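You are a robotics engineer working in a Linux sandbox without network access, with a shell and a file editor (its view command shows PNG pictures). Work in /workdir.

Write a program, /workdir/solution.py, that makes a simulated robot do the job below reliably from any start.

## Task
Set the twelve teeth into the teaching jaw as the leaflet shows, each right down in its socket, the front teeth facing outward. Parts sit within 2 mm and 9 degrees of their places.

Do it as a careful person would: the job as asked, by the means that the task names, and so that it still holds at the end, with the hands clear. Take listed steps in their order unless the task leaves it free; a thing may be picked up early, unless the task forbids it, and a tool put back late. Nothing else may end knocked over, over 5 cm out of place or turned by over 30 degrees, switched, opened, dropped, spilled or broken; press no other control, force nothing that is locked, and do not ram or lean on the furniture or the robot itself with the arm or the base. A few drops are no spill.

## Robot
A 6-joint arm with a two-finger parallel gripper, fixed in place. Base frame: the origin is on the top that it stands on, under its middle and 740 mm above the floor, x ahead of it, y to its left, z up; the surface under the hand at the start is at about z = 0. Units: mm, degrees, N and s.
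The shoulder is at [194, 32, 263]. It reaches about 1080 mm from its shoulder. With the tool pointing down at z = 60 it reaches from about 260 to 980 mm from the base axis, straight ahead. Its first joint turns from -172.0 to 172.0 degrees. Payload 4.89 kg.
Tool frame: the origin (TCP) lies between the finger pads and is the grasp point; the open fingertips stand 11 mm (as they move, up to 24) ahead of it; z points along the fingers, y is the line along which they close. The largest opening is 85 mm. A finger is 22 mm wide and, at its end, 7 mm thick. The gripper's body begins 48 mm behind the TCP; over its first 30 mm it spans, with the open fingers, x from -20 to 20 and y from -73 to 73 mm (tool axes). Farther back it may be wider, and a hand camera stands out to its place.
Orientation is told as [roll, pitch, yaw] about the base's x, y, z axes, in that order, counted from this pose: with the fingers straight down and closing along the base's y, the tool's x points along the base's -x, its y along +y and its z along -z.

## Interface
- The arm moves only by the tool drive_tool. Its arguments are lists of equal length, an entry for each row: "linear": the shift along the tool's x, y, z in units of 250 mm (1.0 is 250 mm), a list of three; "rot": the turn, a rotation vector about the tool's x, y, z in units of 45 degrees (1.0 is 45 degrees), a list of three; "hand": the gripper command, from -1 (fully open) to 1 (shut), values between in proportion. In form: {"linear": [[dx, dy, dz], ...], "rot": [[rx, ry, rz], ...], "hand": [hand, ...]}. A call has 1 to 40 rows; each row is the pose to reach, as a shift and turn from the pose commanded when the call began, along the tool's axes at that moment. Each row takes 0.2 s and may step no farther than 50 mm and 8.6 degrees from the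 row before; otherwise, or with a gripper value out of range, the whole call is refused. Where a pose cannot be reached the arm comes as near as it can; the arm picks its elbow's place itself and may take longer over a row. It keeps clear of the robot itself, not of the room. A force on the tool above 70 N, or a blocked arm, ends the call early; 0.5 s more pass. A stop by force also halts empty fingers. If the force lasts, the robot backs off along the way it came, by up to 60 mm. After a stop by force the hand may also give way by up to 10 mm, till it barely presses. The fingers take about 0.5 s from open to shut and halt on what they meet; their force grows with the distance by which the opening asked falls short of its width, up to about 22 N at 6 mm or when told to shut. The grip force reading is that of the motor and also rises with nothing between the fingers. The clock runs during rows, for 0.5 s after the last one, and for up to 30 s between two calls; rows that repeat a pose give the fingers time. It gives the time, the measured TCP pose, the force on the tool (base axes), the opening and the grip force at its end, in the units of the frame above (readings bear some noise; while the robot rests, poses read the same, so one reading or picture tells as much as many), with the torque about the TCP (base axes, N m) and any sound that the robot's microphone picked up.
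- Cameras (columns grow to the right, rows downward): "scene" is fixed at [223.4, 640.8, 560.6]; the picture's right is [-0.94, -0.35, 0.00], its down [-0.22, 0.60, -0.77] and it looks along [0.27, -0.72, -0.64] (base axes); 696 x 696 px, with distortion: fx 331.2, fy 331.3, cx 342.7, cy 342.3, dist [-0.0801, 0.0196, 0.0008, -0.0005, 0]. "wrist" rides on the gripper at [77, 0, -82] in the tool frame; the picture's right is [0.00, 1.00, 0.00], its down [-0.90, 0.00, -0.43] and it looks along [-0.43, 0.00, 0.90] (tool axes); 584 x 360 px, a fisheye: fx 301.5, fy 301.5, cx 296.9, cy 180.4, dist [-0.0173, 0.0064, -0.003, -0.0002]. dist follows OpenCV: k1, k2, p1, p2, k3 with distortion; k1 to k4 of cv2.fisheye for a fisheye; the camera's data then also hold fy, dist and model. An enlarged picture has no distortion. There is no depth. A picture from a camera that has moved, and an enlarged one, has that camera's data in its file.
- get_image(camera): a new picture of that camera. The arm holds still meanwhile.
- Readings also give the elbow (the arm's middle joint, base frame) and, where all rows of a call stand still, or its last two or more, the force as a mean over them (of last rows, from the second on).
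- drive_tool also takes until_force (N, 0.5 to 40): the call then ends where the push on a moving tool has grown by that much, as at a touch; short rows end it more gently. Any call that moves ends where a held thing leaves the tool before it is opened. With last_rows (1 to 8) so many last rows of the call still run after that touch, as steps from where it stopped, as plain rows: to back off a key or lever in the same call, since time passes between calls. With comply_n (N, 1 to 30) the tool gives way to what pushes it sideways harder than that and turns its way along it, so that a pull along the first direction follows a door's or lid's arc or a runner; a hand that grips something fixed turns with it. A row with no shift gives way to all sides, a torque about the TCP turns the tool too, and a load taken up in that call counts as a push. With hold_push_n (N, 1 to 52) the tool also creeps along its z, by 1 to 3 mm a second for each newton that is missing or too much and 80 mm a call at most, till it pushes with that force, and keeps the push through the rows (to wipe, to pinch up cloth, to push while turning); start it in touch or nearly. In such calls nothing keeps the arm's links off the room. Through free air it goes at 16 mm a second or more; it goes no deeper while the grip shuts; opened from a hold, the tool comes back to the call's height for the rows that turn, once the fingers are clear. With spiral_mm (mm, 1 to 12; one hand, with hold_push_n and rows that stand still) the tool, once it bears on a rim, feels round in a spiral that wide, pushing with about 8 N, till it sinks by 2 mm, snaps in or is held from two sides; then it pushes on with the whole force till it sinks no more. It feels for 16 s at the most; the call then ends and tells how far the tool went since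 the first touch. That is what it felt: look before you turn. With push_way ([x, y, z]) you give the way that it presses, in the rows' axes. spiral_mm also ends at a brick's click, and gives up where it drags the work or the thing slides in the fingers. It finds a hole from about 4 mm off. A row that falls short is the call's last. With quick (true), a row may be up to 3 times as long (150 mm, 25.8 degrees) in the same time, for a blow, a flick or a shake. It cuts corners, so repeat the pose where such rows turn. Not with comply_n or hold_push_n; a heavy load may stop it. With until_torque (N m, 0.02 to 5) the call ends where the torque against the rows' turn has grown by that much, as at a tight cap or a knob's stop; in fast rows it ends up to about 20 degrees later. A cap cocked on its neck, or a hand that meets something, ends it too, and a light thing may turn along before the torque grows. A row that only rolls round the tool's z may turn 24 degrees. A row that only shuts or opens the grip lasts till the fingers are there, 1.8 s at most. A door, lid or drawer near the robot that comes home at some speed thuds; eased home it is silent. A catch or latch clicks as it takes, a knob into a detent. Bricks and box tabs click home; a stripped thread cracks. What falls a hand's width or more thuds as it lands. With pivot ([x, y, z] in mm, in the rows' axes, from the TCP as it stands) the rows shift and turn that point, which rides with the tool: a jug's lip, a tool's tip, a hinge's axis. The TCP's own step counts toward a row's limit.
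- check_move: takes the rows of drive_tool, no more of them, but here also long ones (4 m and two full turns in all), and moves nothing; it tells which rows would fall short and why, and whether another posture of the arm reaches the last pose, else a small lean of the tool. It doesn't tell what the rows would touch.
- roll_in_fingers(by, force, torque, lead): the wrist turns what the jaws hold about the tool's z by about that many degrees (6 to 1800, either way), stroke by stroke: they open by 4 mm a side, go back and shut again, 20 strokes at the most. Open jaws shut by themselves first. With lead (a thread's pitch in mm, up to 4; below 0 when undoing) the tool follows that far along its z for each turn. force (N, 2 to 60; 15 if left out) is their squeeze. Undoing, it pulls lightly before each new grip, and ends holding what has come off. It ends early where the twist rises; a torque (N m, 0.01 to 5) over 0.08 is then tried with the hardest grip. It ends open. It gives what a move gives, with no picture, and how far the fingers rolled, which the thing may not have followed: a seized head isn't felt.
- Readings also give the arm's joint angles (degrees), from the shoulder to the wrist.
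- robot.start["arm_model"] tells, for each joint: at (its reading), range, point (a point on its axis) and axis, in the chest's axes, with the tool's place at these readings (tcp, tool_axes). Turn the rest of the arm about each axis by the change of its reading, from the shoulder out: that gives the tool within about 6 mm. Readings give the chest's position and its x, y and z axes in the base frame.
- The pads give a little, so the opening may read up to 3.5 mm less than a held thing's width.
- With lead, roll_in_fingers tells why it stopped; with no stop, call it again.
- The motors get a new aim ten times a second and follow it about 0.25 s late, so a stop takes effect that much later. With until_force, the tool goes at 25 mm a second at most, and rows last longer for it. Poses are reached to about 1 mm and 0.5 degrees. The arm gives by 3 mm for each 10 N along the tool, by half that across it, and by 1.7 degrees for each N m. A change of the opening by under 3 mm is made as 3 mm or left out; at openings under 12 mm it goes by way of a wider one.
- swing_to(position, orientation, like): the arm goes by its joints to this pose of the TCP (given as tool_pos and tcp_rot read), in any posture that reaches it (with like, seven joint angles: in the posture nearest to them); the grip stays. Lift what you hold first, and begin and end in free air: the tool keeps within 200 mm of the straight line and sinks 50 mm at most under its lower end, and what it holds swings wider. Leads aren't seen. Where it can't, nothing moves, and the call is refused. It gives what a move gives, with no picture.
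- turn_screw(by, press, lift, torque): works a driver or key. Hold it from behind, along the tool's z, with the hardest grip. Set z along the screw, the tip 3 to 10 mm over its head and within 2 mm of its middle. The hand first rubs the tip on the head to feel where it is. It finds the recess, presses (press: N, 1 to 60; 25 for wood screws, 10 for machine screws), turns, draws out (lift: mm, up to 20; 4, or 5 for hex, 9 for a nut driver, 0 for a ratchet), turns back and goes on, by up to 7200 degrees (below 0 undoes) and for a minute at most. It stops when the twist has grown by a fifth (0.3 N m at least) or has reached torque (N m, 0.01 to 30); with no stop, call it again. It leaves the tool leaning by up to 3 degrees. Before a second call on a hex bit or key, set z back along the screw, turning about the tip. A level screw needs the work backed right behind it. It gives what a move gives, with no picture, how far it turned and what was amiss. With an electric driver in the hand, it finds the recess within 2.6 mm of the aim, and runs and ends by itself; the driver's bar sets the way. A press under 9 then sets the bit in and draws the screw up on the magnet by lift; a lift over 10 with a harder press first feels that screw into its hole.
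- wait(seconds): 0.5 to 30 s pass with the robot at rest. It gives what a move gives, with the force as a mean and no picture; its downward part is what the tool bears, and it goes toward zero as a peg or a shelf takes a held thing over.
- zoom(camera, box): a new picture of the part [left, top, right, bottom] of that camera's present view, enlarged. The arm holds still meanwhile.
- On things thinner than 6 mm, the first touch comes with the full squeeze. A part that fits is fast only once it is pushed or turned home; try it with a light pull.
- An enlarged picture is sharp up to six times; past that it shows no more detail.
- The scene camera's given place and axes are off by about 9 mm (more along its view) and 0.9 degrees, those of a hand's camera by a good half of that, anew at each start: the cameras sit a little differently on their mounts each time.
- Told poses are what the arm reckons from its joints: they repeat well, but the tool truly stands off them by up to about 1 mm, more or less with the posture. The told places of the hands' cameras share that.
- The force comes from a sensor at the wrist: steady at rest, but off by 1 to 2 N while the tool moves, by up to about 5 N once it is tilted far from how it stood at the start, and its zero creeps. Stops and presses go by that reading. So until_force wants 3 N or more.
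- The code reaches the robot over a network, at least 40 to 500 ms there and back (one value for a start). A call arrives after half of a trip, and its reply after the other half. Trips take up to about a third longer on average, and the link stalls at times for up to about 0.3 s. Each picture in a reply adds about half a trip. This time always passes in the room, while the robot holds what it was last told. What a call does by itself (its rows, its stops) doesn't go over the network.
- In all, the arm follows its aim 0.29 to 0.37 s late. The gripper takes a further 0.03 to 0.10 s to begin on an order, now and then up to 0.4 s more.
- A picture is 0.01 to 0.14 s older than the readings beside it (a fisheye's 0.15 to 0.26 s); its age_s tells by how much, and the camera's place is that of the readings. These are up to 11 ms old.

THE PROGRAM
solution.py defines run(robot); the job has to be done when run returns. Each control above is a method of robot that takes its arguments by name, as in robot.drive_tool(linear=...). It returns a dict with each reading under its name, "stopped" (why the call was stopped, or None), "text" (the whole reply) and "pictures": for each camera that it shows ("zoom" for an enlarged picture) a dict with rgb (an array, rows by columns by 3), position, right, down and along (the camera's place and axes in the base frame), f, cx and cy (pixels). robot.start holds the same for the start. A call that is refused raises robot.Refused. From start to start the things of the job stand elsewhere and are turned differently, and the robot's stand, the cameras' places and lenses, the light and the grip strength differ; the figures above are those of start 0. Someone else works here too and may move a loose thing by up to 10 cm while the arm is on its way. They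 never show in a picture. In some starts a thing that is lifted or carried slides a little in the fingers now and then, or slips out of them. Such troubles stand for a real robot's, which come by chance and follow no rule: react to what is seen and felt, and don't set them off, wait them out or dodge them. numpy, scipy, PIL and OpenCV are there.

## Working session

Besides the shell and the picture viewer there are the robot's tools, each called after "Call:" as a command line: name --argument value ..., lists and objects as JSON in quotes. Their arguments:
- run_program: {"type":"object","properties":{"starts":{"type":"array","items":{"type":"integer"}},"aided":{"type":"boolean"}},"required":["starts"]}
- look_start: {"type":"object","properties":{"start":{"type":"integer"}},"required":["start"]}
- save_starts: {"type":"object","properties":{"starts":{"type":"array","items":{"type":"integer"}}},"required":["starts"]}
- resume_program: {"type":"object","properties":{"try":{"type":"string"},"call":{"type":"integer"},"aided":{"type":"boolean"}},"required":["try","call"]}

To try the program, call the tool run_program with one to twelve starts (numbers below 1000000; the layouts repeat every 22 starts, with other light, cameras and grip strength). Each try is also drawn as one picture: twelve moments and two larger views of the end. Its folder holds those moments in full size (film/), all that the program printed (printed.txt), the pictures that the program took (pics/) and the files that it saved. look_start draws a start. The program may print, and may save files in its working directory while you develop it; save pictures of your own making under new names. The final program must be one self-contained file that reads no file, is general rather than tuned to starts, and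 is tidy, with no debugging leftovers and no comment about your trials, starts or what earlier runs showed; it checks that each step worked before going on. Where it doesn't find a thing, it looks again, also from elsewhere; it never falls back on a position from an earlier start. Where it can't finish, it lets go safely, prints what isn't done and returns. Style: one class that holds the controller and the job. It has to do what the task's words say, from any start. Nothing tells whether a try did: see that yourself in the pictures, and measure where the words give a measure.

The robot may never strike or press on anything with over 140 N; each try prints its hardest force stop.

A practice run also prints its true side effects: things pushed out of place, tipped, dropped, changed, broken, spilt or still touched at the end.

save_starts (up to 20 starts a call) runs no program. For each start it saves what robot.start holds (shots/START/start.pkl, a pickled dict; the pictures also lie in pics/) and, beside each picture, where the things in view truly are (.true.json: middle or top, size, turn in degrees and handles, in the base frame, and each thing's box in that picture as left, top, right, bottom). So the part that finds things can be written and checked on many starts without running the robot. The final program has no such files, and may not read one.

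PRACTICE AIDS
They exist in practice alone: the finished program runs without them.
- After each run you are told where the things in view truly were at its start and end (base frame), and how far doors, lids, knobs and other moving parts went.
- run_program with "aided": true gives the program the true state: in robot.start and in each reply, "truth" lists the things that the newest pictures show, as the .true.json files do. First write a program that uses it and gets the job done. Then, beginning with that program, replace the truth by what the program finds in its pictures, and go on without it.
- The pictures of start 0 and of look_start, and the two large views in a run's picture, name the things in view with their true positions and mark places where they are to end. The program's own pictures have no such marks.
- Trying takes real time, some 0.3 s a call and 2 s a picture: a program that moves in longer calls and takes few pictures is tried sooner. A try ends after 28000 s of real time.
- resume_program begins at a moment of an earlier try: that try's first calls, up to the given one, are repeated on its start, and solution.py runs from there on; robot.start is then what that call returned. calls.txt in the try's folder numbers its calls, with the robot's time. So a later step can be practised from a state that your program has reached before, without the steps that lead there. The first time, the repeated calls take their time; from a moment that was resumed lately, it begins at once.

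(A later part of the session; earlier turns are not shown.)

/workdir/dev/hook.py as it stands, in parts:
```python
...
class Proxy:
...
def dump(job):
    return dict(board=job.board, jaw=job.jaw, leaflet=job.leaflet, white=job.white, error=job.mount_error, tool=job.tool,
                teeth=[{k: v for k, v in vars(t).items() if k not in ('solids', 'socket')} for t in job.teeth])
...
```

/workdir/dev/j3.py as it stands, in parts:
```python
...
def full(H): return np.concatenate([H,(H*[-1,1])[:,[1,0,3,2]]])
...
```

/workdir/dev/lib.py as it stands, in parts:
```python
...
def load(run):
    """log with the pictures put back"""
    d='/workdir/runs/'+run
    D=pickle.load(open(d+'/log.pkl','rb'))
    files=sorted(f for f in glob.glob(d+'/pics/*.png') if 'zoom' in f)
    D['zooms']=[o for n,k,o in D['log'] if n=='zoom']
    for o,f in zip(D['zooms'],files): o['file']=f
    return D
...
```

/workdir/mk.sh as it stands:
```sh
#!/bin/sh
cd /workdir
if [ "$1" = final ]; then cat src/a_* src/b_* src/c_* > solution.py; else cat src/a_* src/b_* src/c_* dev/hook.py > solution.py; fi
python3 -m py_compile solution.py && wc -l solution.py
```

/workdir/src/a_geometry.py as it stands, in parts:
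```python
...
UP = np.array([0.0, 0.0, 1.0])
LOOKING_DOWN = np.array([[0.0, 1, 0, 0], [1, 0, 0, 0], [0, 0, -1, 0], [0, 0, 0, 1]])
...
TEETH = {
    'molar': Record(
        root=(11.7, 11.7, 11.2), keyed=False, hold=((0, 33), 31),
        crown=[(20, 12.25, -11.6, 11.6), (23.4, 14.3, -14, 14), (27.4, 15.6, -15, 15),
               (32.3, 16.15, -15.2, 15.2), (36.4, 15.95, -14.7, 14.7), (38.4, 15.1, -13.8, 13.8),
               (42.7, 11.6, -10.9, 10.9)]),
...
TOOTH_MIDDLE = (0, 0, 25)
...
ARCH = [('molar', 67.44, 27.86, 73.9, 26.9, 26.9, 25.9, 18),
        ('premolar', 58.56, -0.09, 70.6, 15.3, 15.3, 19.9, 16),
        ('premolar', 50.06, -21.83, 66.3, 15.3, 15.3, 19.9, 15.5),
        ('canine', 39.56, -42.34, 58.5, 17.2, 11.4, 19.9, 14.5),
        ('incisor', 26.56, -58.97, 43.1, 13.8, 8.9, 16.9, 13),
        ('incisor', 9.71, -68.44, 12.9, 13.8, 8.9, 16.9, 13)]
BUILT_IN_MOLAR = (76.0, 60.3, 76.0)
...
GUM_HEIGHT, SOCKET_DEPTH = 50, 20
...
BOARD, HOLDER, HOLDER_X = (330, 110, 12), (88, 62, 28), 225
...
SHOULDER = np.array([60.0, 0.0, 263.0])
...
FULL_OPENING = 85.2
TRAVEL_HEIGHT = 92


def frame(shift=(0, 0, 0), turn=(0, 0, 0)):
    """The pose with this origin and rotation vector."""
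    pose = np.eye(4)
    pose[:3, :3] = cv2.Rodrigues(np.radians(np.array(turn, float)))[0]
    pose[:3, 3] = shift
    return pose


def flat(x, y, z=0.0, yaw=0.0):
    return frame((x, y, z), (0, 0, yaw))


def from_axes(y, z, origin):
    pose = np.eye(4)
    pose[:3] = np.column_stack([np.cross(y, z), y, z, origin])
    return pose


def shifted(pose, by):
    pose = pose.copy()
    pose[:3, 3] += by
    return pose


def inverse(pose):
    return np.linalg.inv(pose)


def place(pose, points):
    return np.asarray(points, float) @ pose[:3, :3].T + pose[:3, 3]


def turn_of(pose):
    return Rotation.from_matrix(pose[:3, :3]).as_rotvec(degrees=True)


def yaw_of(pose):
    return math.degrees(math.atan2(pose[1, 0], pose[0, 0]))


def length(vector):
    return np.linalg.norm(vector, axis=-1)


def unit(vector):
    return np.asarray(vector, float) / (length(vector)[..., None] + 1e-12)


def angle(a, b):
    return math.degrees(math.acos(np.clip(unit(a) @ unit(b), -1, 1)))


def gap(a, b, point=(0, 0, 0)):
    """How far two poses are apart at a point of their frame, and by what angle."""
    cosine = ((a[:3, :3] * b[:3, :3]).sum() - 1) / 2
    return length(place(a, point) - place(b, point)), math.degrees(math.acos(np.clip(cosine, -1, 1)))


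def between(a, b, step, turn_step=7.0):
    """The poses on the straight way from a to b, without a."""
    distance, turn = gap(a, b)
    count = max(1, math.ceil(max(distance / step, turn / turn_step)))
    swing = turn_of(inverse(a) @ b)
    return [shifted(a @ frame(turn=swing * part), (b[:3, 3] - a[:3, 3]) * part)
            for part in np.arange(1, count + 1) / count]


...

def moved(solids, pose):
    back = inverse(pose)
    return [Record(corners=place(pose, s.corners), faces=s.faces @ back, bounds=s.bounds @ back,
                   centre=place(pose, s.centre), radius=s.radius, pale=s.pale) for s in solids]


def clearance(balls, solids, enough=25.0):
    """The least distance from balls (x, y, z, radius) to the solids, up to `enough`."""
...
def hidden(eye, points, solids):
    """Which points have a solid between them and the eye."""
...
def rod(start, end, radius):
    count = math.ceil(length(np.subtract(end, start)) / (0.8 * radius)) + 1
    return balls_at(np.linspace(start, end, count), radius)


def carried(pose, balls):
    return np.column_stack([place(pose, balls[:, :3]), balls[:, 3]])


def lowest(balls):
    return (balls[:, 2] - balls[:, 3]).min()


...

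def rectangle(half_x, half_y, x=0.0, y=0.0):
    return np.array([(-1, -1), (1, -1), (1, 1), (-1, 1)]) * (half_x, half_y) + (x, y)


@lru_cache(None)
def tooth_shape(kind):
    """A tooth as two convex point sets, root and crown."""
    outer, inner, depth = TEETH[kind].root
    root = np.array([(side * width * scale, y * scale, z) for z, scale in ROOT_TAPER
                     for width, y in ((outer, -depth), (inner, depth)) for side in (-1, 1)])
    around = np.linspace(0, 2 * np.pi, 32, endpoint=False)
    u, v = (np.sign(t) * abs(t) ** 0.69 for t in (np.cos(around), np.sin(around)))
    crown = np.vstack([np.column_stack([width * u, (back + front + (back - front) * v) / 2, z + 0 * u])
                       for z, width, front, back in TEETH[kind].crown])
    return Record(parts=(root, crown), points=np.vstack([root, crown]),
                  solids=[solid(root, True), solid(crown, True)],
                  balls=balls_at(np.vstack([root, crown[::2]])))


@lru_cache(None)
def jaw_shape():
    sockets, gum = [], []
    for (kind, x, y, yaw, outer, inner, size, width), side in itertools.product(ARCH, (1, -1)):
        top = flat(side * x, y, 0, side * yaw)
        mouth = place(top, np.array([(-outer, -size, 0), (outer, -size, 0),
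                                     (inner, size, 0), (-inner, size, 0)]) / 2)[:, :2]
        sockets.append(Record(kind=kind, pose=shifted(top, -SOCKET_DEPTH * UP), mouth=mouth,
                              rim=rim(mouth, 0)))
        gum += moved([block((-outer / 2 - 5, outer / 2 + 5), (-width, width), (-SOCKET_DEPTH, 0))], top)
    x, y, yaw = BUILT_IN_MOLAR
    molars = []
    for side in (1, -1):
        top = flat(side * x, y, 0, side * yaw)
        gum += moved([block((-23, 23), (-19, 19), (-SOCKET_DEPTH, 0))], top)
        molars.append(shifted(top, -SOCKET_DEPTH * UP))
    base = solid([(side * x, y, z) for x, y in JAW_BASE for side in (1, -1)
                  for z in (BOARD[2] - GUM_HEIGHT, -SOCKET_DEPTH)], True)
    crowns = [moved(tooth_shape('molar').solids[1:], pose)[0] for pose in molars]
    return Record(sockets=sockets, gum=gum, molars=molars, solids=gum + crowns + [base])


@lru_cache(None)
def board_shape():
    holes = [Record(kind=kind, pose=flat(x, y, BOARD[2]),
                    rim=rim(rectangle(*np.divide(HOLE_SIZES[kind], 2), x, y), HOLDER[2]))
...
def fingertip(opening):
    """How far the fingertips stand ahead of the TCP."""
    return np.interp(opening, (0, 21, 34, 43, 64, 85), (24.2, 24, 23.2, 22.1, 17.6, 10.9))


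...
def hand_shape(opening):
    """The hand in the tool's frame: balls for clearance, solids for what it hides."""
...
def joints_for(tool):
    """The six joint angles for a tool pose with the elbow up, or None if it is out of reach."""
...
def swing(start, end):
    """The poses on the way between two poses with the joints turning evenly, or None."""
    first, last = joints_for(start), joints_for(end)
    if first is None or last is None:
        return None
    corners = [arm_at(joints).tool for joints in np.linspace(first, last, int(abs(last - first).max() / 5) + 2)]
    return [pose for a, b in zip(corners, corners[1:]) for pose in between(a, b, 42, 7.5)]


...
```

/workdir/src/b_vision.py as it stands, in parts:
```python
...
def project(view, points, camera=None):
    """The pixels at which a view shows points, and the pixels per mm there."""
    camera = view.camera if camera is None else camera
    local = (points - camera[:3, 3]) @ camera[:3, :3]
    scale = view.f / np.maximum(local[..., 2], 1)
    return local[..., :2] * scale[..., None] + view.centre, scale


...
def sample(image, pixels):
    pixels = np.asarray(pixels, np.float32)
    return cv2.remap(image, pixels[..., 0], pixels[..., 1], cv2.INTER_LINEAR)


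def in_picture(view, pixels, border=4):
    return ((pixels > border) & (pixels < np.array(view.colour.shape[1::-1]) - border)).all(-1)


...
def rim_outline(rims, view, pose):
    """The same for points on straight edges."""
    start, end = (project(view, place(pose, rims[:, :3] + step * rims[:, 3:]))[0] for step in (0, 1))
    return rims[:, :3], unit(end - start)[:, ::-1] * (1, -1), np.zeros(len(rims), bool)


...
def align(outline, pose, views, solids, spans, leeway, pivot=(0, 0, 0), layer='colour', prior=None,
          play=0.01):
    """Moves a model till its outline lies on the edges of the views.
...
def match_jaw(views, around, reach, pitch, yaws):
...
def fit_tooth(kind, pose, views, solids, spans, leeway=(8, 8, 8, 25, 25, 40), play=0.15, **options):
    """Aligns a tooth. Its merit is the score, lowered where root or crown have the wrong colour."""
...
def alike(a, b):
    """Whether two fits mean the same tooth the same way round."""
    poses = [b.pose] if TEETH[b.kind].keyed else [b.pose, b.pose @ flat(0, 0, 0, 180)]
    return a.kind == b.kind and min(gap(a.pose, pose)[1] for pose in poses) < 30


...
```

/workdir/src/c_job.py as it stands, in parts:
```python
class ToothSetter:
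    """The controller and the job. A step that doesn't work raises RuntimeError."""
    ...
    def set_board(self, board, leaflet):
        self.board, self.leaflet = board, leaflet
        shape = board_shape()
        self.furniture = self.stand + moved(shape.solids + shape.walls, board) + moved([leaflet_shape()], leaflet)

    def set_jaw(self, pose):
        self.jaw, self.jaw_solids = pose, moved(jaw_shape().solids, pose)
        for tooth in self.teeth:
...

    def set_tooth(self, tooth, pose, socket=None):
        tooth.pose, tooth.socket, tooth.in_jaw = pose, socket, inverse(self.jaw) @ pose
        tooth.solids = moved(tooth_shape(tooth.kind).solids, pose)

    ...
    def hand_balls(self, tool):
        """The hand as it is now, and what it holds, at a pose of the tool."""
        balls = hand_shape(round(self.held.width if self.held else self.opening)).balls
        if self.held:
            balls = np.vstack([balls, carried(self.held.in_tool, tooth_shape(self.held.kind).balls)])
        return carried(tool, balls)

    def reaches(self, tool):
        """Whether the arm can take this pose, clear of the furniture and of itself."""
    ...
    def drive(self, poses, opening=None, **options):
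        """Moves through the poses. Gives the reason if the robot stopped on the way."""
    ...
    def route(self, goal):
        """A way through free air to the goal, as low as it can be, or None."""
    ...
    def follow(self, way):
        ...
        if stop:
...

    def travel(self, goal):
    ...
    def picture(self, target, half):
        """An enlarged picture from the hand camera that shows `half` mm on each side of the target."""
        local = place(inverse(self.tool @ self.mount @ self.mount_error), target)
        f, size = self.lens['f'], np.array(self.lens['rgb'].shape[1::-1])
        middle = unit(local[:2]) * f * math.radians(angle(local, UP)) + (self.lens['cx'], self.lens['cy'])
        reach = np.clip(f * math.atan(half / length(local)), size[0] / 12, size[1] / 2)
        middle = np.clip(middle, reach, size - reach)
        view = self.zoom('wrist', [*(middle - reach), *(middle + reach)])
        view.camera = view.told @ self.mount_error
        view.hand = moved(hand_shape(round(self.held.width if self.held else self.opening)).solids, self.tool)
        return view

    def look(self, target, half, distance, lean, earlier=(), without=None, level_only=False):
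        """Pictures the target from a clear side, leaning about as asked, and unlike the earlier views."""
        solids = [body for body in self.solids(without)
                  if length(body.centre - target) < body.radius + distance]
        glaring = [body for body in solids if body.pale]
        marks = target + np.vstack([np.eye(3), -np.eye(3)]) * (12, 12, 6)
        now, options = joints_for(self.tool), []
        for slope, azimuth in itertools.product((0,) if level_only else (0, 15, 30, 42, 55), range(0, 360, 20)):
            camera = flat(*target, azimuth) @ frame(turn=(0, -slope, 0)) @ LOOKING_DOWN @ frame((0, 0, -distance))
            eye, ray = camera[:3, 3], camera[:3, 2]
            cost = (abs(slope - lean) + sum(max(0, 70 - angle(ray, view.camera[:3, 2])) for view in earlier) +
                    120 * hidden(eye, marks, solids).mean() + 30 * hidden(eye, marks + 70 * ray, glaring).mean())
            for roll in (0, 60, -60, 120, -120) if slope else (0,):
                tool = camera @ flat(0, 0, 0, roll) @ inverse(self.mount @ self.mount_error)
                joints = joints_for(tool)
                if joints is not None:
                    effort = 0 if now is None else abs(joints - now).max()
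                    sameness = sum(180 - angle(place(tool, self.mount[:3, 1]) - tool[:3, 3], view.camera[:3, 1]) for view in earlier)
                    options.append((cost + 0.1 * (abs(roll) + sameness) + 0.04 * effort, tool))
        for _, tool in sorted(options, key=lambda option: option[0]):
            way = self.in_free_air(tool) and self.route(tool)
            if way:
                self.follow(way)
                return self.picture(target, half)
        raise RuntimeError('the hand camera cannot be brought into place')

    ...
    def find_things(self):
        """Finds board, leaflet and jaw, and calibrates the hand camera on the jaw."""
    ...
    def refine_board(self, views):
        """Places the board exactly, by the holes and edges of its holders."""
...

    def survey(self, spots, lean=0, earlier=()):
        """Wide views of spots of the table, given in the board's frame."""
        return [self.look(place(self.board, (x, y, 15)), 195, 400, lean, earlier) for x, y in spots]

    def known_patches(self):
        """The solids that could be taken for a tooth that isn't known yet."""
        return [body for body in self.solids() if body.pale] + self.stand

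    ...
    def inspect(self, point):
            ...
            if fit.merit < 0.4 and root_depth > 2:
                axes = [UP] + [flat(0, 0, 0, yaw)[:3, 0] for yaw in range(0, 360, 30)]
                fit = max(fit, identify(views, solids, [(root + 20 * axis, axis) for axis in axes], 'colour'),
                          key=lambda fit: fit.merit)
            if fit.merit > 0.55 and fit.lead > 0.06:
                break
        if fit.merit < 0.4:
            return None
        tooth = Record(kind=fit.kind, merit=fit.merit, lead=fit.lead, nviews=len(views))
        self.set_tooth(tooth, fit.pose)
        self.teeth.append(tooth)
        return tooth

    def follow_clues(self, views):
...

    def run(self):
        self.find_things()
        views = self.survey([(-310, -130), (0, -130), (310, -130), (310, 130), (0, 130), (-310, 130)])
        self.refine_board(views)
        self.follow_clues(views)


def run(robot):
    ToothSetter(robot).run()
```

View /workdir/m1.png

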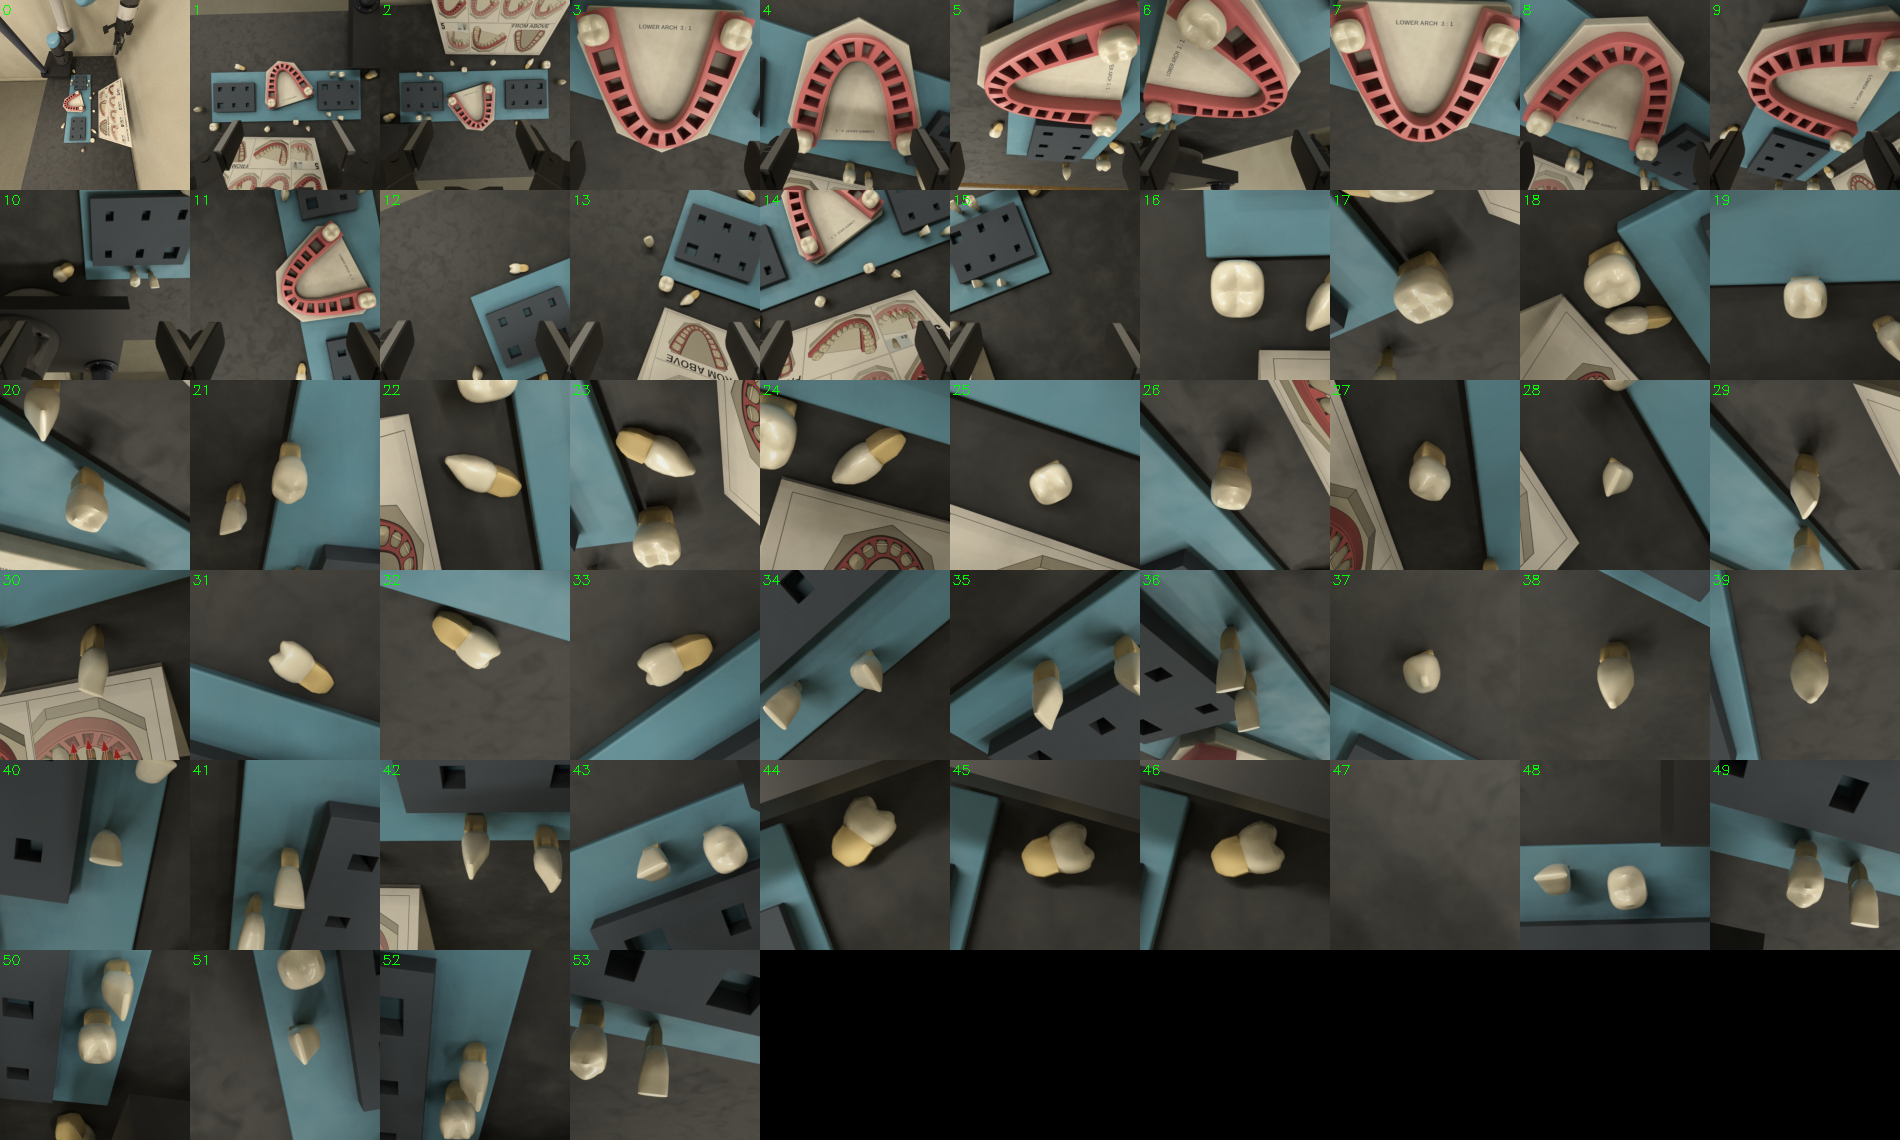

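```bash
cd /workdir; cp src/c_job.py dev/c_stage1.py; python3 - <<'EOF'
s=open('src/a_geometry.py').read()
a=s.index('@lru_cache(None)\ndef grips(')
s=s[:a]+'''@lru_cache(None)
def grips(kind):
    """Ways to hold a tooth: the tool's poses in the tooth's frame, widths, fingertip corners and costs."""
    (hold_y, hold_x_z), hold_y_z = TEETH[kind].hold
    points = tooth_shape(kind).points
    slants = [0] + [sign * a for a in (12, 25, 37, 47, 57, 70, 90, 110, 125, 137, 150) for sign in (1, -1)]
    ways = []
    for (closing, centre, cost), roll, slant in itertools.product(
            [((0, 1, 0), (0, 0, hold_y_z), 0), ((1, 0, 0), (0, hold_y, hold_x_z), 8)],
            (0, -15, 15, -30, 30), slants + [180]):
        y = place(flat(0, 0, 0, roll), closing)
        z = place(frame(turn=y * slant), -UP)
        ways.append((y, z, centre, cost + 0.9 * abs(roll) + 0.1 * min(abs(slant), 90)))
    for around in range(0, 360, 15):
        ways.append((UP, flat(0, 0, 0, around)[:3, 0], (0, 0, points[:, 2].max() / 2), 30))
    rows = []
    for (y, z, centre, cost), side, bite, offset in itertools.product(
            ways, (1, -1), (12, 9.5, 7, 4.5), (0, -2, 2, -5, 5)):
        reach = points @ y
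        width = reach.max() - reach.min()
        centre = centre + y * ((reach.max() + reach.min()) / 2 - y @ centre)
        pose = from_axes(side * y, z, centre) @ frame((offset, 0, bite - fingertip(width)))
        tips = place(pose, np.column_stack([rectangle(11, width / 2 + 6.6), np.full(4, fingertip(width))]))
        root_hidden = pose[2, 0] > 0.25
        rows.append((pose, width, tips, cost + 0.6 * abs(offset) + 10 * root_hidden + (12 - bite) ** 2 / 8))
    return Record(**dict(zip(('poses', 'widths', 'tips', 'costs'), map(np.array, zip(*rows)))))


def tilt_of(tools):
    """How far tools lean from pointing straight down."""
    return np.degrees(np.arccos(np.clip(-tools[..., 2, 2], -1, 1)))


def resting_poses(kind):
    """A tooth standing, lying on its sides and lying on its faces, each with a cost."""
    lying = frame(turn=(0, 81, 0))
    turns = [(np.eye(4), 0)] + [(lying @ flat(0, 0, 0, roll), 5 + roll % 180 / 9) for roll in (0, 90, 180, 270)]
    points = tooth_shape(kind).points
    return [(shifted(turn, -np.append(place(turn, TOOTH_MIDDLE)[:2], place(turn, points)[:, 2].min())), cost)
            for turn, cost in turns]


'''
s=s.replace('''        ('incisor', 26.56, -58.97, 43.1, 13.8, 8.9, 16.9, 13),
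        ('incisor', 9.71, -68.44, 12.9, 13.8, 8.9, 16.9, 13)]''','''        ('incisor', 9.71, -68.44, 12.9, 13.8, 8.9, 16.9, 13),
        ('incisor', 26.56, -58.97, 43.1, 13.8, 8.9, 16.9, 13)]''')
s=s.replace('''def moved(solids, pose):
    back = inverse(pose)
    return [Record(corners=place(pose, s.corners), faces=s.faces @ back, bounds=s.bounds @ back,
                   centre=place(pose, s.centre), radius=s.radius, pale=s.pale) for s in solids]''','''def moved(solids, pose, give=0.0):
    """The solids at a pose; `give` is how far they may be pushed aside."""
    back = inverse(pose)
    return [Record(corners=place(pose, s.corners), faces=s.faces @ back, bounds=s.bounds @ back + (0, 0, 0, give),
                   centre=place(pose, s.centre), radius=s.radius, pale=s.pale) for s in solids]''')
s=s.replace('''    for (kind, x, y, yaw, outer, inner, size, width), side in itertools.product(ARCH, (1, -1)):''','''    for (rank, (kind, x, y, yaw, outer, inner, size, width)), side in itertools.product(enumerate(ARCH), (1, -1)):''')
s=s.replace("sockets.append(Record(kind=kind, pose","sockets.append(Record(kind=kind, rank=rank, pose")
s=s.replace('''def rectangle(''','''def either_way(kind, pose):
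    """The poses in which a tooth of this kind fits a socket."""
    return [pose] if TEETH[kind].keyed else [pose, pose @ flat(0, 0, 0, 180)]


def along(corners, step):
    """The poses on the straight ways through these corners, without the first."""
    return [pose for a, b in zip(corners, corners[1:]) for pose in between(a, b, step)]


def rectangle(''')
s=s.replace("    return [pose for a, b in zip(corners, corners[1:]) for pose in between(a, b, 42, 7.5)]","    return along(corners, 42)")
s=s.replace("def between(a, b, step, turn_step=7.0):","def between(a, b, step):").replace("turn / turn_step","turn / 7.5")
open('src/a_geometry.py','w').write(s)

s=open('src/b_vision.py').read()
s=s.replace('''    poses = [b.pose] if TEETH[b.kind].keyed else [b.pose, b.pose @ flat(0, 0, 0, 180)]
    return a.kind == b.kind and min(gap(a.pose, pose)[1] for pose in poses) < 30''','''    return a.kind == b.kind and min(gap(a.pose, pose)[1] for pose in either_way(b.kind, b.pose)) < 30''')
open('src/b_vision.py','w').write(s)

s=open('src/c_job.py').read()
s=s.replace("tooth.solids = moved(tooth_shape(tooth.kind).solids, pose)","tooth.solids = moved(tooth_shape(tooth.kind).solids, pose, SOCKET_PLAY if socket else 0)")
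s=s.replace("sum(max(0, 70 - angle(ray, view.camera[:3, 2])) for view in earlier)","sum(max(0, 70 - angle(ray, view.camera[:3, 2])) ** 2 / 50 for view in earlier)")
s=s.replace('''        balls = hand_shape(round(self.held.width if self.held else self.opening)).balls
''','''        balls = hand_shape(round(self.reading['opening'])).balls
''').replace("hand_shape(round(self.held.width if self.held else self.opening)).solids","hand_shape(round(self.reading['opening'])).solids")
a=s.index('    def run(self):')
s=s[:a]+'''    def search(self, spots, lean=0):
        """Surveys spots of the table: forgets teeth that have gone from there, and adds new ones."""
        views = []
        for spot in spots:
            views.append(self.look(spot, 195, 400, lean, views[-1:] if lean else ()))
        for tooth in [tooth for tooth in self.teeth if not tooth.socket]:
            crown = place(tooth.pose, [(0, 0, 30)])
            signs = [sample(view.tooth, project(view, crown)[0][None])[0, 0] for view in views
                     if in_picture(view, project(view, crown)[0], 15)[0]
                     and not hidden(view.camera[:3, 3], crown, self.solids(tooth) + view.hand)[0]]
            if signs and max(signs) < 0.2:
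                self.forget(tooth)
        self.follow_clues(views)
        return views

    def spots(self, xs, ys):
        """Points of the table, given in the board's frame, that are well within reach."""
        points = [place(self.board, (x, y, 15)) for row, y in enumerate(ys) for x in xs[::(-1) ** row]]
        return [point for point in points if 130 < length((point - SHOULDER)[:2]) < 1050]

    def find_teeth(self, near=None):
        """Searches ever more widely until all teeth are known."""
        rounds = [([] if near is None else [near], 0), (self.spots((-310, 0, 310), (-130, 130)), 0),
                  ([self.jaw[:3, 3]] * 2, 30), (self.spots((-470, -160, 160, 470), (-240, 0, 240)), 25)]
        for spots, lean in rounds:
            if spots and len(self.teeth) < len(jaw_shape().sockets):
                self.search(spots, lean)

    def forget(self, tooth):
        self.teeth = [other for other in self.teeth if other is not tooth]

    # Planning

    def way_up(self, tool, balls, solids, load=None):
        """The corners of a clear way from a low pose up into free air, and the room that it leaves.

        A load first goes straight up, as far as a socket is deep.
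        """
        room = clearance(carried(tool, balls), solids, AMPLE_ROOM)
        if room < LEAST_ROOM or not self.reaches(tool):
            return None
        lifted = shifted(tool, (0 if load is None else SOCKET_DEPTH + 3) * UP)
        everything = balls if load is None else np.vstack([balls, load])
        best = None
        for back in (0, 45, 100):
            out = lifted @ frame((0, 0, -back))
            rise = max(0, self.safe_height + 3 - lowest(carried(out, everything)))
            tops = (shifted(out, (rise + more) * UP) for more in (0, 25, 60))
            top = next((top for top in tops if clearance(carried(top, everything), self.furniture) > 14), None)
            if top is None or not self.reaches(top):
                continue
            swept = ([carried(pose, balls) for pose in between(tool, lifted, 6)] +
                     [carried(pose, everything) for pose in along([lifted, out, top], 7)])
            left = clearance(np.vstack(swept), solids, room)
            if left >= LEAST_ROOM and (best is None or left > best.room):
                best = Record(corners=[tool, lifted, out, top], room=left)
            if left > room - 0.3:
                break
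        return best

    def passage(self, kind, pose, grip, width, solids, margins):
        """The ways by which the open hand, and the hand with the tooth, come to and leave a tooth's pose."""
        tool, shape = pose @ grip, tooth_shape(kind)
        solids = [body for body in solids if length(body.centre - tool[:3, 3]) < body.radius + 300]
        loaded = self.way_up(tool, hand_shape(round(width)).balls, solids, carried(inverse(grip), shape.balls))
        if loaded is None:
            return None
        options = []
        for extra, margin in enumerate(margins):
            empty = self.way_up(tool, hand_shape(round(width + margin)).balls, solids + moved(shape.solids, pose, 1))
            if empty:
                options.append(Record(empty=empty.corners, loaded=loaded.corners, opening=width + margin,
                                      cost=5 * (AMPLE_ROOM - min(empty.room, loaded.room)) + 2 * extra))
                if empty.room >= loaded.room:
                    break
        return min(options, key=lambda option: option.cost, default=None)

    def socket_seats(self, kind):
        """The seats that come next for this kind. The middle incisors go first, to leave the fingers room."""
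        empty = [socket for socket in self.empty_sockets() if socket.kind == kind]
        return [Record(pose=pose, depth=SOCKET_DEPTH, socket=socket, cost=0)
                for socket in empty if socket.rank == empty[0].rank
                for pose in either_way(kind, self.jaw @ socket.pose)]

    def hole_seats(self, kind, without=None):
        poses = [self.board @ hole.pose for hole in board_shape().holes if hole.kind == kind]
        others = [body for body in self.solids(without) if body.pale]
        return [Record(pose=pose @ flat(0, 0, 0, turn), depth=HOLDER[2] - BOARD[2], socket=None, cost=25)
                for pose in poses for turn in (0, 180)
                if clearance(rod(place(pose, (0, 0, 20)), place(pose, (0, 0, 50)), 16), others) > 3]

    def open_spots(self):
        """Free points of the table, best first."""
        solids = [body for body in self.solids() if body.corners[:, 2].max() > self.board[2, 3] + 5]
        points = [place(self.board, (x, y, 0)) for x in range(-500, 501, 50) for y in range(-280, 281, 40)]
        return sorted(points, key=lambda point: 0.15 * abs(length((point - SHOULDER)[:2]) - 520) -
                      clearance(rod(point + 10 * UP, point + 100 * UP, 10), solids, 110))

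    def table_seats(self, kind):
        spot = self.open_spots()[0]
        return [Record(pose=flat(*spot, yaw) @ pose, depth=0, socket=None, cost=50 + cost)
                for pose, cost in resting_poses(kind) for yaw in range(0, 360, 30)]

    def plan(self, tooth, seats, leads_on=lambda seat: True):
        """The best grip for taking a tooth to one of the seats, with the ways there, or None."""
        kind, options, solids = tooth.kind, grips(tooth.kind), self.solids(tooth)
        tilt = tilt_of(tooth.pose @ options.poses)
        above = place(tooth.pose, options.tips)[..., 2].min(1) - self.board[2, 3]
        usable = np.flatnonzero((tilt < STEEPEST) & (above > LEAST_ROOM))
        pairs = []
        for number, seat in enumerate(seats):
            seat_tilt = tilt_of(seat.pose @ options.poses[usable])
            above = place(seat.pose, options.tips[usable])[..., 2].min(1) - place(
                seat.pose, tooth_shape(kind).points)[:, 2].min() - seat.depth
            costs = (options.costs[usable] + 0.25 * tilt[usable] + seat.cost +
                     (0.6 if seat.socket else 0.25) * seat_tilt)
            fine = (seat_tilt < STEEPEST) & (above > LEAST_ROOM)
            pairs += zip(costs[fine], usable[fine], itertools.repeat(number))
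        take = lru_cache(None)(lambda index: self.passage(
            kind, tooth.pose, options.poses[index], options.widths[index], solids, (13, 8, 5)))
        useful = lru_cache(None)(lambda number: leads_on(seats[number]))
        best = None
        for cost, index, number in sorted(pairs):
            if best and cost > best.cost - 2:
                break
            grip, width, seat = options.poses[index], options.widths[index], seats[number]
            if joints_for(seat.pose @ grip) is None or not take(index):
                continue
            leave = self.passage(kind, seat.pose, grip, width, solids, (6,))
            if leave and useful(number):
                cost += take(index).cost + leave.cost
                if best is None or cost < best.cost:
                    best = Record(tooth=tooth, width=width, take=take(index), seat=seat, cost=cost)
        return best

    def plan_stage(self, tooth, stages):
        """A plan that brings a tooth to its socket, or to a place from which it needs fewer stages."""
        def leads_on(seat):
            return seat.socket or self.plan_stage(Record(kind=tooth.kind, pose=seat.pose), stages - 1)

        seats = self.socket_seats(tooth.kind) + (self.hole_seats(tooth.kind, tooth) if stages > 1 else [])
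        plan = self.plan(tooth, seats, leads_on)
        if plan is None and stages > 2:
            plan = self.plan(tooth, self.table_seats(tooth.kind), leads_on)
        return plan

    def next_move(self, kind):
        """The easiest move that brings a tooth of this kind on, or else takes a neighbour out of its way."""
        loose = [tooth for tooth in self.teeth if not tooth.socket]
        wanted = sorted((tooth for tooth in loose if tooth.kind == kind), key=lambda tooth: tooth.troubles)
        for tooth in wanted:
            plan = self.plan_stage(tooth, 3)
            if plan:
                return plan
        for tooth, other in itertools.product(wanted, loose):
            if other is not tooth and gap(tooth.pose, other.pose, TOOTH_MIDDLE)[0] < 70:
                plan = (self.plan(other, [seat for seat in self.hole_seats(other.kind)
                                          if gap(seat.pose, tooth.pose)[0] > 100]) or
                        self.plan(other, self.table_seats(other.kind)))
                if plan:
                    return plan
        return None

    # Handling

    def feel_along(self, corners, force=4):
        """Goes gently through the corners. False if something was in the way."""
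        way = along([self.tool] + corners, 5)
        return not self.drive(way + way[-1:], until_force=force)

    def set_opening(self, opening):
        self.drive([self.tool] * 3, opening)

    def back_out(self, corners):
        """Follows a way up into free air, shifted to where the tool is."""
        offset = self.tool @ inverse(corners[0])
        way = along([offset @ corner for corner in corners], 10)
        self.follow(way + way[-1:])

    def pick(self, plan):
        tooth, take = plan.tooth, plan.take
        self.travel(take.empty[-1])
        self.set_opening(take.opening)
        view = self.picture(place(tooth.pose, TOOTH_MIDDLE), 45)
        fit = fit_tooth(tooth.kind, tooth.pose, [view], self.solids(tooth), (2.5, 1.6, 1),
                        (0.5, 0.5, 0.5, 1, 1, 2), play=0.01)
        distance, turn = gap(fit.pose, tooth.pose, TOOTH_MIDDLE)
        self.note('hover', tooth.kind, fit.merit, distance, turn, fit.count)
        if fit.merit < 0.35 or distance > 2.5 or turn > 8:
            raise RuntimeError(f'a {tooth.kind} is not where it was')
        correction = fit.pose @ inverse(tooth.pose)
        way = [correction @ corner for corner in take.empty]
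        if not self.feel_along(way[::-1]) and gap(self.tool, way[0])[0] > 2:
            self.back_out([self.tool] + way[1:] if length(self.tool[:3, 3] - way[0][:3, 3]) < 30 else [self.tool, way[-1]])
            raise RuntimeError(f'the fingers touched something on their way to a {tooth.kind}')
        self.set_opening(0)
        self.forget(tooth)
        self.note('grip', self.reading['opening'], plan.width, gap(self.tool, way[0]), self.reading['ft_force'])
        if abs(self.reading['opening'] + 0.5 - plan.width) > 5:
            self.set_opening(take.opening)
            self.back_out(way)
            raise RuntimeError(f'the fingers did not close on the {tooth.kind} as planned')
        self.held = Record(kind=tooth.kind, in_tool=inverse(self.tool) @ fit.pose, troubles=tooth.troubles)
        self.back_out(take.loaded)

    def still_held(self):
        return self.reading['opening'] > 4

    def measure_held(self, view):
        """Finds how the tooth sits in the fingers."""
        held, solids = self.held, self.solids()
        if not self.still_held():
            raise RuntimeError(f'the {held.kind} has slipped out of the fingers')
        expected = self.tool @ held.in_tool
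        fit = fit_tooth(held.kind, expected, [view], solids, (2.5, 1.6, 1), (0.3, 0.3, 0.6, 4, 4, 6), play=0.01)
        first = fit.merit
        if fit.merit < 0.55 or gap(fit.pose, expected, TOOTH_MIDDLE)[0] > 2:
            pads = self.tool @ frame((0, 0, 17))
            starts = [shifted(pads @ frame(turn=(0, swung, 0)) @ inverse(pads) @ expected @ flat(0, 0, 0, rolled),
                              -slid * UP)
                      for swung in (0, -15, 15, -35, 35) for rolled in (0, -25, 25) for slid in (0, 4, 8)]
            fits = [fit_tooth(held.kind, start, [view], solids, (5, 3, 2, 1.4, 1), (0.6, 0.6, 1.2, 8, 8, 10), play=0.01)
                    for start in starts]
            fit = max([fit] + fits, key=lambda fit: fit.merit - 0.004 * sum(gap(fit.pose, expected, TOOTH_MIDDLE)))
        self.note('held', first, fit.merit, fit.count, place(inverse(expected) @ fit.pose, TOOTH_MIDDLE) - TOOTH_MIDDLE,
                  turn_of(inverse(expected) @ fit.pose), pose=fit.pose)
        if fit.merit < 0.3:
            raise RuntimeError(f'the {held.kind} in the fingers cannot be made out')
        held.in_tool = inverse(self.tool) @ fit.pose

    def held_solids(self):
        return moved(tooth_shape(self.held.kind).solids, self.tool @ self.held.in_tool) if self.held else []

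    def check_jaw(self, view):
        """Refines the jaw's pose by a view. False if it is not where it was."""
        solids = self.jaw_solids[-3:] + self.held_solids() + [
            body for tooth in self.teeth for body in moved(tooth_shape(tooth.kind).solids, tooth.pose)]
        fit = align(self.jaw_outline, self.jaw, [view], solids, (3, 2, 1.4, 1), (1, 1, 0.01, 0.01, 0.01, 1))
        self.note('jaw', fit.score, fit.count, (inverse(self.jaw) @ fit.pose)[:3, 3], yaw_of(inverse(self.jaw) @ fit.pose))
        if fit.score > 0.4:
            self.set_jaw(fit.pose)
        return fit.score > 0.4

    def find_jaw(self):
        """Finds the jaw again, wherever it has gone."""
        views = []
        for _ in range(3):
            views.append(self.look(self.jaw[:3, 3], 230, 420, 0, views))
            views[-1].hand += self.held_solids()
            jaw, score = match_jaw(views[-1:], self.jaw, 200, 2, range(0, 360, 4))
            if score > 0.2:
                self.set_jaw(jaw)
                view = self.look(place(jaw, (0, -15, 0)), 105, 270, 15)
                view.hand += self.held_solids()
                self.set_jaw(match_jaw([view], jaw, 16, 1, np.arange(-6, 6.1, 0.5))[0])
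                if self.check_jaw(view) and self.check_jaw(view):
                    return
        raise RuntimeError('the jaw has gone')

    def check_hole(self, seat, view):
        """Refines the board's pose, and the seat with it, by the holes in a view."""
        rims, before = board_shape().rims, self.board
        solids = [body for body in self.solids() if body.pale] + self.held_solids()
        fit = align(lambda view, pose: rim_outline(rims, view, pose), before, [view], solids, (3, 2, 1.4, 1),
                    (1.5, 1.5, 0.01, 0.01, 0.01, 0.1))
        self.note('hole', fit.score, fit.count, place(inverse(seat.pose) @ fit.pose @ inverse(before) @ seat.pose, (0, 0, 0)))
        if fit.score < 0.3:
            raise RuntimeError('the holder is not where it was')
        seat.pose = fit.pose @ inverse(before) @ seat.pose

    def held_passage(self, seat):
        return self.passage(self.held.kind, seat.pose, inverse(self.held.in_tool), self.reading['opening'] + 0.5,
                            self.solids(), (6, 4))

    def choose_seat(self, planned):
        """The planned seat if the grip still suits it, or else another."""
        kind = self.held.kind
        sockets = self.socket_seats(kind) if planned.socket else []
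        seats = sorted(sockets, key=lambda seat: sum(gap(seat.pose, planned.pose))) or [planned]
        for group in (lambda: seats, lambda: self.hole_seats(kind), lambda: self.table_seats(kind)):
            for seat in group():
                if tilt_of(seat.pose @ inverse(self.held.in_tool)) < STEEPEST + 8:
                    passage = self.held_passage(seat)
                    if passage:
                        return seat, passage
        raise RuntimeError(f'the {kind} cannot be set anywhere with this grip')

    def bring_over(self, seat):
        """Carries the tooth over a seat and checks both there. Gives the seat and the ways to it."""
        for _ in range(5):
            seat, passage = self.choose_seat(seat)
            self.travel(passage.loaded[-1])
            view = self.picture(place(self.tool @ self.held.in_tool, (0, 0, 0)), 70)
            self.measure_held(view)
            if seat.socket:
                before = self.jaw
                if not self.check_jaw(view):
                    self.find_jaw()
                seat.pose = self.jaw @ inverse(before) @ seat.pose
            elif seat.depth:
                self.check_hole(seat, view)
            now = self.held_passage(seat)
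            if now and max(gap(now.loaded[-1], self.tool)) < 15:
                return seat, now
        raise RuntimeError('the tooth could not be brought over its place')

    def height_over(self, seat):
        return (self.tool @ self.held.in_tool)[2, 3] - seat.pose[2, 3]

    def sink(self, seat):
        """Lowers the root into a seat, giving way to its walls. Gives how far it stays above the floor."""
        goal = shifted(seat.pose @ inverse(self.held.in_tool), -1.0 * UP)
        for _ in range(5):
            way = between(self.tool, goal, 2)
            stop = self.drive(way + way[-1:], until_force=3)
            height = self.height_over(seat)
            self.note('sink', height, stop and stop[:60], self.reading['ft_force'], (self.tool - goal)[:2, 3])
            if not stop or height < 1.2 or not self.still_held():
                break
            rest = np.array(self.robot.wait(seconds=0.5)['ft_force'])
            self.drive([shifted(self.tool, -0.8 * UP)] * 3)
            push = np.array(self.reading['ft_force']) - rest
            self.note('push', push, self.reading.get('mean force'))
            if length(push[:2]) < 0.3:
                break
            aside = np.append(0.6 * unit(push[:2]), 0)
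            goal = shifted(goal, aside)
            self.drive([shifted(self.tool, aside + 1.5 * UP)] * 2)
        return self.height_over(seat)

    def put(self, seat):
        """Sets the held tooth into a seat, or as the grip allows into another. Gives the tooth."""
        for _ in range(3):
            seat, passage = self.bring_over(seat)
            top = passage.loaded[-1]
            if not self.feel_along(passage.loaded[:1:-1] + [shifted(passage.loaded[1], 5 * UP)]):
                self.follow(between(self.tool, top, 10))
                raise RuntimeError('something is in the way over the seat')
            if seat.depth:
                self.measure_held(self.picture(place(self.tool @ self.held.in_tool, TOOTH_MIDDLE), 40))
                aimed = seat.pose @ inverse(self.held.in_tool)
                self.feel_along([shifted(aimed, (seat.depth + 3) * UP)])
            height = self.sink(seat)
            if not self.still_held():
                raise RuntimeError(f'the {self.held.kind} has slipped out of the fingers')
            if height < max(seat.depth - 7, 6):
                break
            self.back_out(passage.loaded)
        else:
            raise RuntimeError(f'the {self.held.kind} does not go in')
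        tooth = Record(kind=self.held.kind, troubles=self.held.troubles)
        self.held = None
        self.set_opening(passage.opening)
        self.back_out(passage.empty)
        self.set_tooth(tooth, seat.pose)
        return tooth, seat

    def check_tooth(self, tooth, socket):
        """Looks at a tooth that was just let go, and notes where it is. True if it sits in the socket."""
        middle = place(tooth.pose, (0, 0, 32))
        solids = self.solids(tooth)
        views = [self.picture(middle, 60)]
        views.append(self.look(middle, 60, 200, 50, views, tooth))
        fit = fit_tooth(tooth.kind, tooth.pose, views, solids, (4, 2.5, 1.6, 1), (3, 3, 3, 8, 8, 10))
        self.note('check', fit.merit, fit.scores, place(inverse(tooth.pose) @ fit.pose, TOOTH_MIDDLE) - TOOTH_MIDDLE,
                  turn_of(inverse(tooth.pose) @ fit.pose), pose=fit.pose)
        if fit.merit < 0.4:
            raise RuntimeError(f'the {tooth.kind} is not where it was let go')
        distance, turn = gap(fit.pose, tooth.pose, TOOTH_MIDDLE)
        seated = socket and distance < 1.8 and turn < 8
        self.set_tooth(tooth, fit.pose, socket if seated else None)
        self.teeth.append(tooth)

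    def let_go(self):
        """Gets the hand into free air and empty: what it holds is set down on a free part of the table."""
        rise = self.safe_height + 5 - lowest(self.hand_balls(self.tool))
        if rise > 0:
            self.drive(between(self.tool, shifted(self.tool, rise * UP), 10), until_force=15)
        if self.held and self.still_held():
            for spot, yaw in itertools.product(self.open_spots()[:4], range(0, 360, 45)):
                low = flat(*spot, yaw) @ LOOKING_DOWN @ frame((0, 0, -22))
                way = self.reaches(low) and self.route(shifted(low, (self.safe_height + 50) * UP))
                if way:
                    self.follow(way)
                    self.feel_along([low], 3)
                    self.held = None
                    self.set_opening(FULL_OPENING)
                    self.follow(between(self.tool, way[-1], 15))
                    break
        else:
            self.held = None

    # The job

    def empty_sockets(self):
        return [socket for socket in jaw_shape().sockets if not any(tooth.socket is socket for tooth in self.teeth)]

    def fill(self, kind):
        """Fills the sockets of one kind, trying again after troubles."""
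        for _ in range(6 * sum(socket.kind == kind for socket in self.empty_sockets())):
            if not self.socket_seats(kind):
                return
            plan = None
            try:
                plan = self.next_move(kind)
                if plan is None:
                    self.teeth = [tooth for tooth in self.teeth if tooth.socket]
                    self.find_teeth()
                    plan = self.next_move(kind)
                if plan is None:
                    return
                self.note('plan', kind, plan.cost, 'socket' if plan.seat.socket else plan.seat.depth, plan.width, plan.take.opening,
                          tilt_of(plan.take.empty[0]), pose=plan.tooth.pose)
                self.pick(plan)
                tooth, seat = self.put(plan.seat)
                self.check_tooth(tooth, seat.socket)
            except (RuntimeError, self.robot.Refused) as trouble:
                print(f'Trying again, as {trouble}.')
                self.let_go()
                if plan:
                    self.forget(plan.tooth)
                self.find_teeth(self.tool[:3, 3] * (1, 1, 0) + self.board[2, 3] * UP)

    def note(self, *words, **more):
        pass

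    def run(self):
        self.find_things()
        self.refine_board(self.search(self.spots((-310, 0, 310), (-130, 130))))
        self.find_teeth()
        for kind in TEETH:
            self.fill(kind)
        self.let_go()
        self.look(self.jaw[:3, 3], 110, 330, 15)
        for socket in self.empty_sockets():
            print(f'Not done: a {socket.kind} is not in its socket.')


def run(robot):
    ToothSetter(robot).run()
'''
a=s.index('    def survey(self'); b=s.index('    def known_patches(')
s=s[:a]+s[b:]
s=s.replace("tooth = Record(kind=fit.kind, merit=fit.merit, lead=fit.lead, nviews=len(views))","tooth = Record(kind=fit.kind, troubles=0)\n        self.note('found', fit.kind, fit.merit, fit.lead, len(views), pose=fit.pose)")
open('src/c_job.py','w').write(s)
s=open('src/a_geometry.py').read()
s=s.replace('''TRAVEL_HEIGHT = 92
''','''TRAVEL_HEIGHT = 92
LEAST_ROOM, AMPLE_ROOM, SOCKET_PLAY = 0.8, 3.0, 1.8
STEEPEST = 64
''')
open('src/a_geometry.py','w').write(s)
s=open('dev/hook.py').read()
a=s.index('def run(robot)')
s=s[:a]+'''def fmt(w):
    if isinstance(w, (float, np.floating)): return '%.2f' % w
    if isinstance(w, (tuple, list, np.ndarray)): return '(' + ' '.join(fmt(x) for x in w) + ')'
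    return str(w)
def run(robot):
    p = Proxy(robot); job = ToothSetter(p); t0 = time.process_time(); notes = []; scenes = []
    def note(*w, **k):
        notes.append(dict(call=len(p.log) - 1, text=' '.join(fmt(x) for x in w), w=w, tool=job.tool, truth=p.truth, **k))
        if w[0] == 'plan': scenes.append(dump(job))
    job.note = note
    import builtins
    globals()['print'] = lambda *a: (notes.append(dict(call=len(p.log) - 1, text='PRINT ' + ' '.join(map(str, a)), w=('print',))), builtins.print(str(a[0])[:110]))
    try:
        job.run()
    except Exception:
        builtins.print(traceback.format_exc()[-700:]); notes.append(dict(call=len(p.log) - 1, text=traceback.format_exc(), w=('crash',)))
    finally:
        pickle.dump(dict(log=p.log, state=dump(job), notes=notes, scenes=scenes), open('log.pkl', 'wb'))
        open('notes.txt', 'w').write(''.join('%d %s\\n' % (n['call'], n['text']) for n in notes))
        builtins.print('cpu %.0f' % (time.process_time() - t0), 'seated', sum(bool(t.socket) for t in job.teeth))
'''
open('dev/hook.py','w').write(s)
EOF
./mk.sh
cat > dev/offl.py <<'EOF'
exec(open('/workdir/dev/lib.py').read())
def job_from(D,S):
    r=Record(start=D['log'][0][2]); j=ToothSetter(r); j.set_board(S['board'],S['leaflet']); j.set_jaw(S['jaw']); j.safe_height=S['board'][2,3]+TRAVEL_HEIGHT
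    j.white=S['white']; j.mount_error=S['error']; j.tool=S['tool']
    for t in S['teeth']:
        T=Record(kind=t['kind'],troubles=0); so=[s for s in jaw_shape().sockets if gap(j.jaw@s.pose,t['pose'])[0]<3]
        j.set_tooth(T,t['pose'],so[0] if so else None); j.teeth.append(T)
    return j
def simulate(j,verbose=True):
    ok=True
    for kind in TEETH:
        for _ in range(14):
            if not j.socket_seats(kind): break
            t=time.time(); p=j.next_move(kind)
            if p is None: print(kind,'NO PLAN %.1fs'%(time.time()-t),[(place(inverse(j.board),place(x.pose,TOOTH_MIDDLE)).round(),x.pose[2,:3]) for x in j.teeth if x.kind==kind and not x.socket]); ok=False; break
            g=inverse(p.tooth.pose)@p.take.empty[0]
            if verbose or p.cost>45 or time.time()-t>3: print(p.tooth.kind,'socket' if p.seat.socket else p.seat.depth,'cost %.0f w %.1f open %.1f tilts %.0f %.0f'%(p.cost,p.width,p.take.opening,tilt_of(p.take.empty[0]),tilt_of(p.seat.pose@g)),'y',g[:3,1],'tip',place(g,(0,0,fingertip(p.width))),'%.1fs'%(time.time()-t))
            j.set_tooth(p.tooth,p.seat.pose,p.seat.socket)
    return ok
if __name__=='__main__':
    for run in sys.argv[1:]:
        D=load(run); print('==',run); simulate(job_from(D,D['scenes'][0] if D.get('scenes') else D['state']),len(sys.argv)==2)
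EOF
timeout 500 python3 dev/offl.py 011_start3
```

```text
1564 solution.py
== 011_start3
molar socket cost 3 w 30.4 open 43.4 tilts 0 0 y [0. 1. 0.] tip [-0.  0. 24.] 1.4s
molar 0 cost 133 w 42.7 open 55.7 tilts 48 46 y [ 0. -0.  1.] tip [ 6.72  0.35 21.35] 4.3s
molar 16 cost 62 w 32.3 open 45.3 tilts 24 57 y [ 1.  0. -0.] tip [-0.   -5.87 29.19] 0.9s
molar socket cost 3 w 30.4 open 43.4 tilts 0 0 y [ 0. -1.  0.] tip [-0. -0. 24.] 0.3s
premolar socket cost 1 w 23.2 open 36.2 tilts 0 0 y [-0.  1.  0.] tip [-0.  0. 23.] 0.7s
premolar socket cost 1 w 23.2 open 36.2 tilts 0 0 y [ 0.  1. -0.] tip [-0. -0. 23.] 0.1s
premolar socket cost 23 w 23.2 open 36.2 tilts 12 12 y [-0.  1.  0.] tip [ 3.96 -0.   27.06] 1.8s
premolar NO PLAN 0.5s [(array([ 204., -132.,   10.]), array([0.98, 0.  , 0.17]))]
canine 0 cost 82 w 21.1 open 34.1 tilts 12 11 y [ 0.  1. -0.] tip [ 3.54  0.13 24.58] 4.5s
canine 16 cost 74 w 21.1 open 34.1 tilts 56 25 y [0. 1. 0.] tip [-2.63  0.12 21.81] 1.1s
canine socket cost 7 w 21.1 open 34.1 tilts 0 0 y [-0.  1.  0.] tip [-0.    0.13 23.5 ] 0.5s
canine socket cost 7 w 21.1 open 34.1 tilts 1 0 y [ 0.  1. -0.] tip [ 0.    0.13 23.5 ] 0.5s
incisor socket cost 7 w 17.1 open 30.1 tilts 0 0 y [-0.  1.  0.] tip [-0.    0.05 23.  ] 0.7s
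incisor socket cost 8 w 17.1 open 30.1 tilts 0 0 y [-0.  1.  0.] tip [-2.    0.05 23.  ] 0.3s
incisor socket cost 14 w 17.1 open 30.1 tilts 0 0 y [0. 1. 0.] tip [-0.    0.05 23.  ] 1.0s
incisor socket cost 14 w 17.1 open 30.1 tilts 0 0 y [0. 1. 0.] tip [ 0.    0.05 23.  ] 0.4s
```

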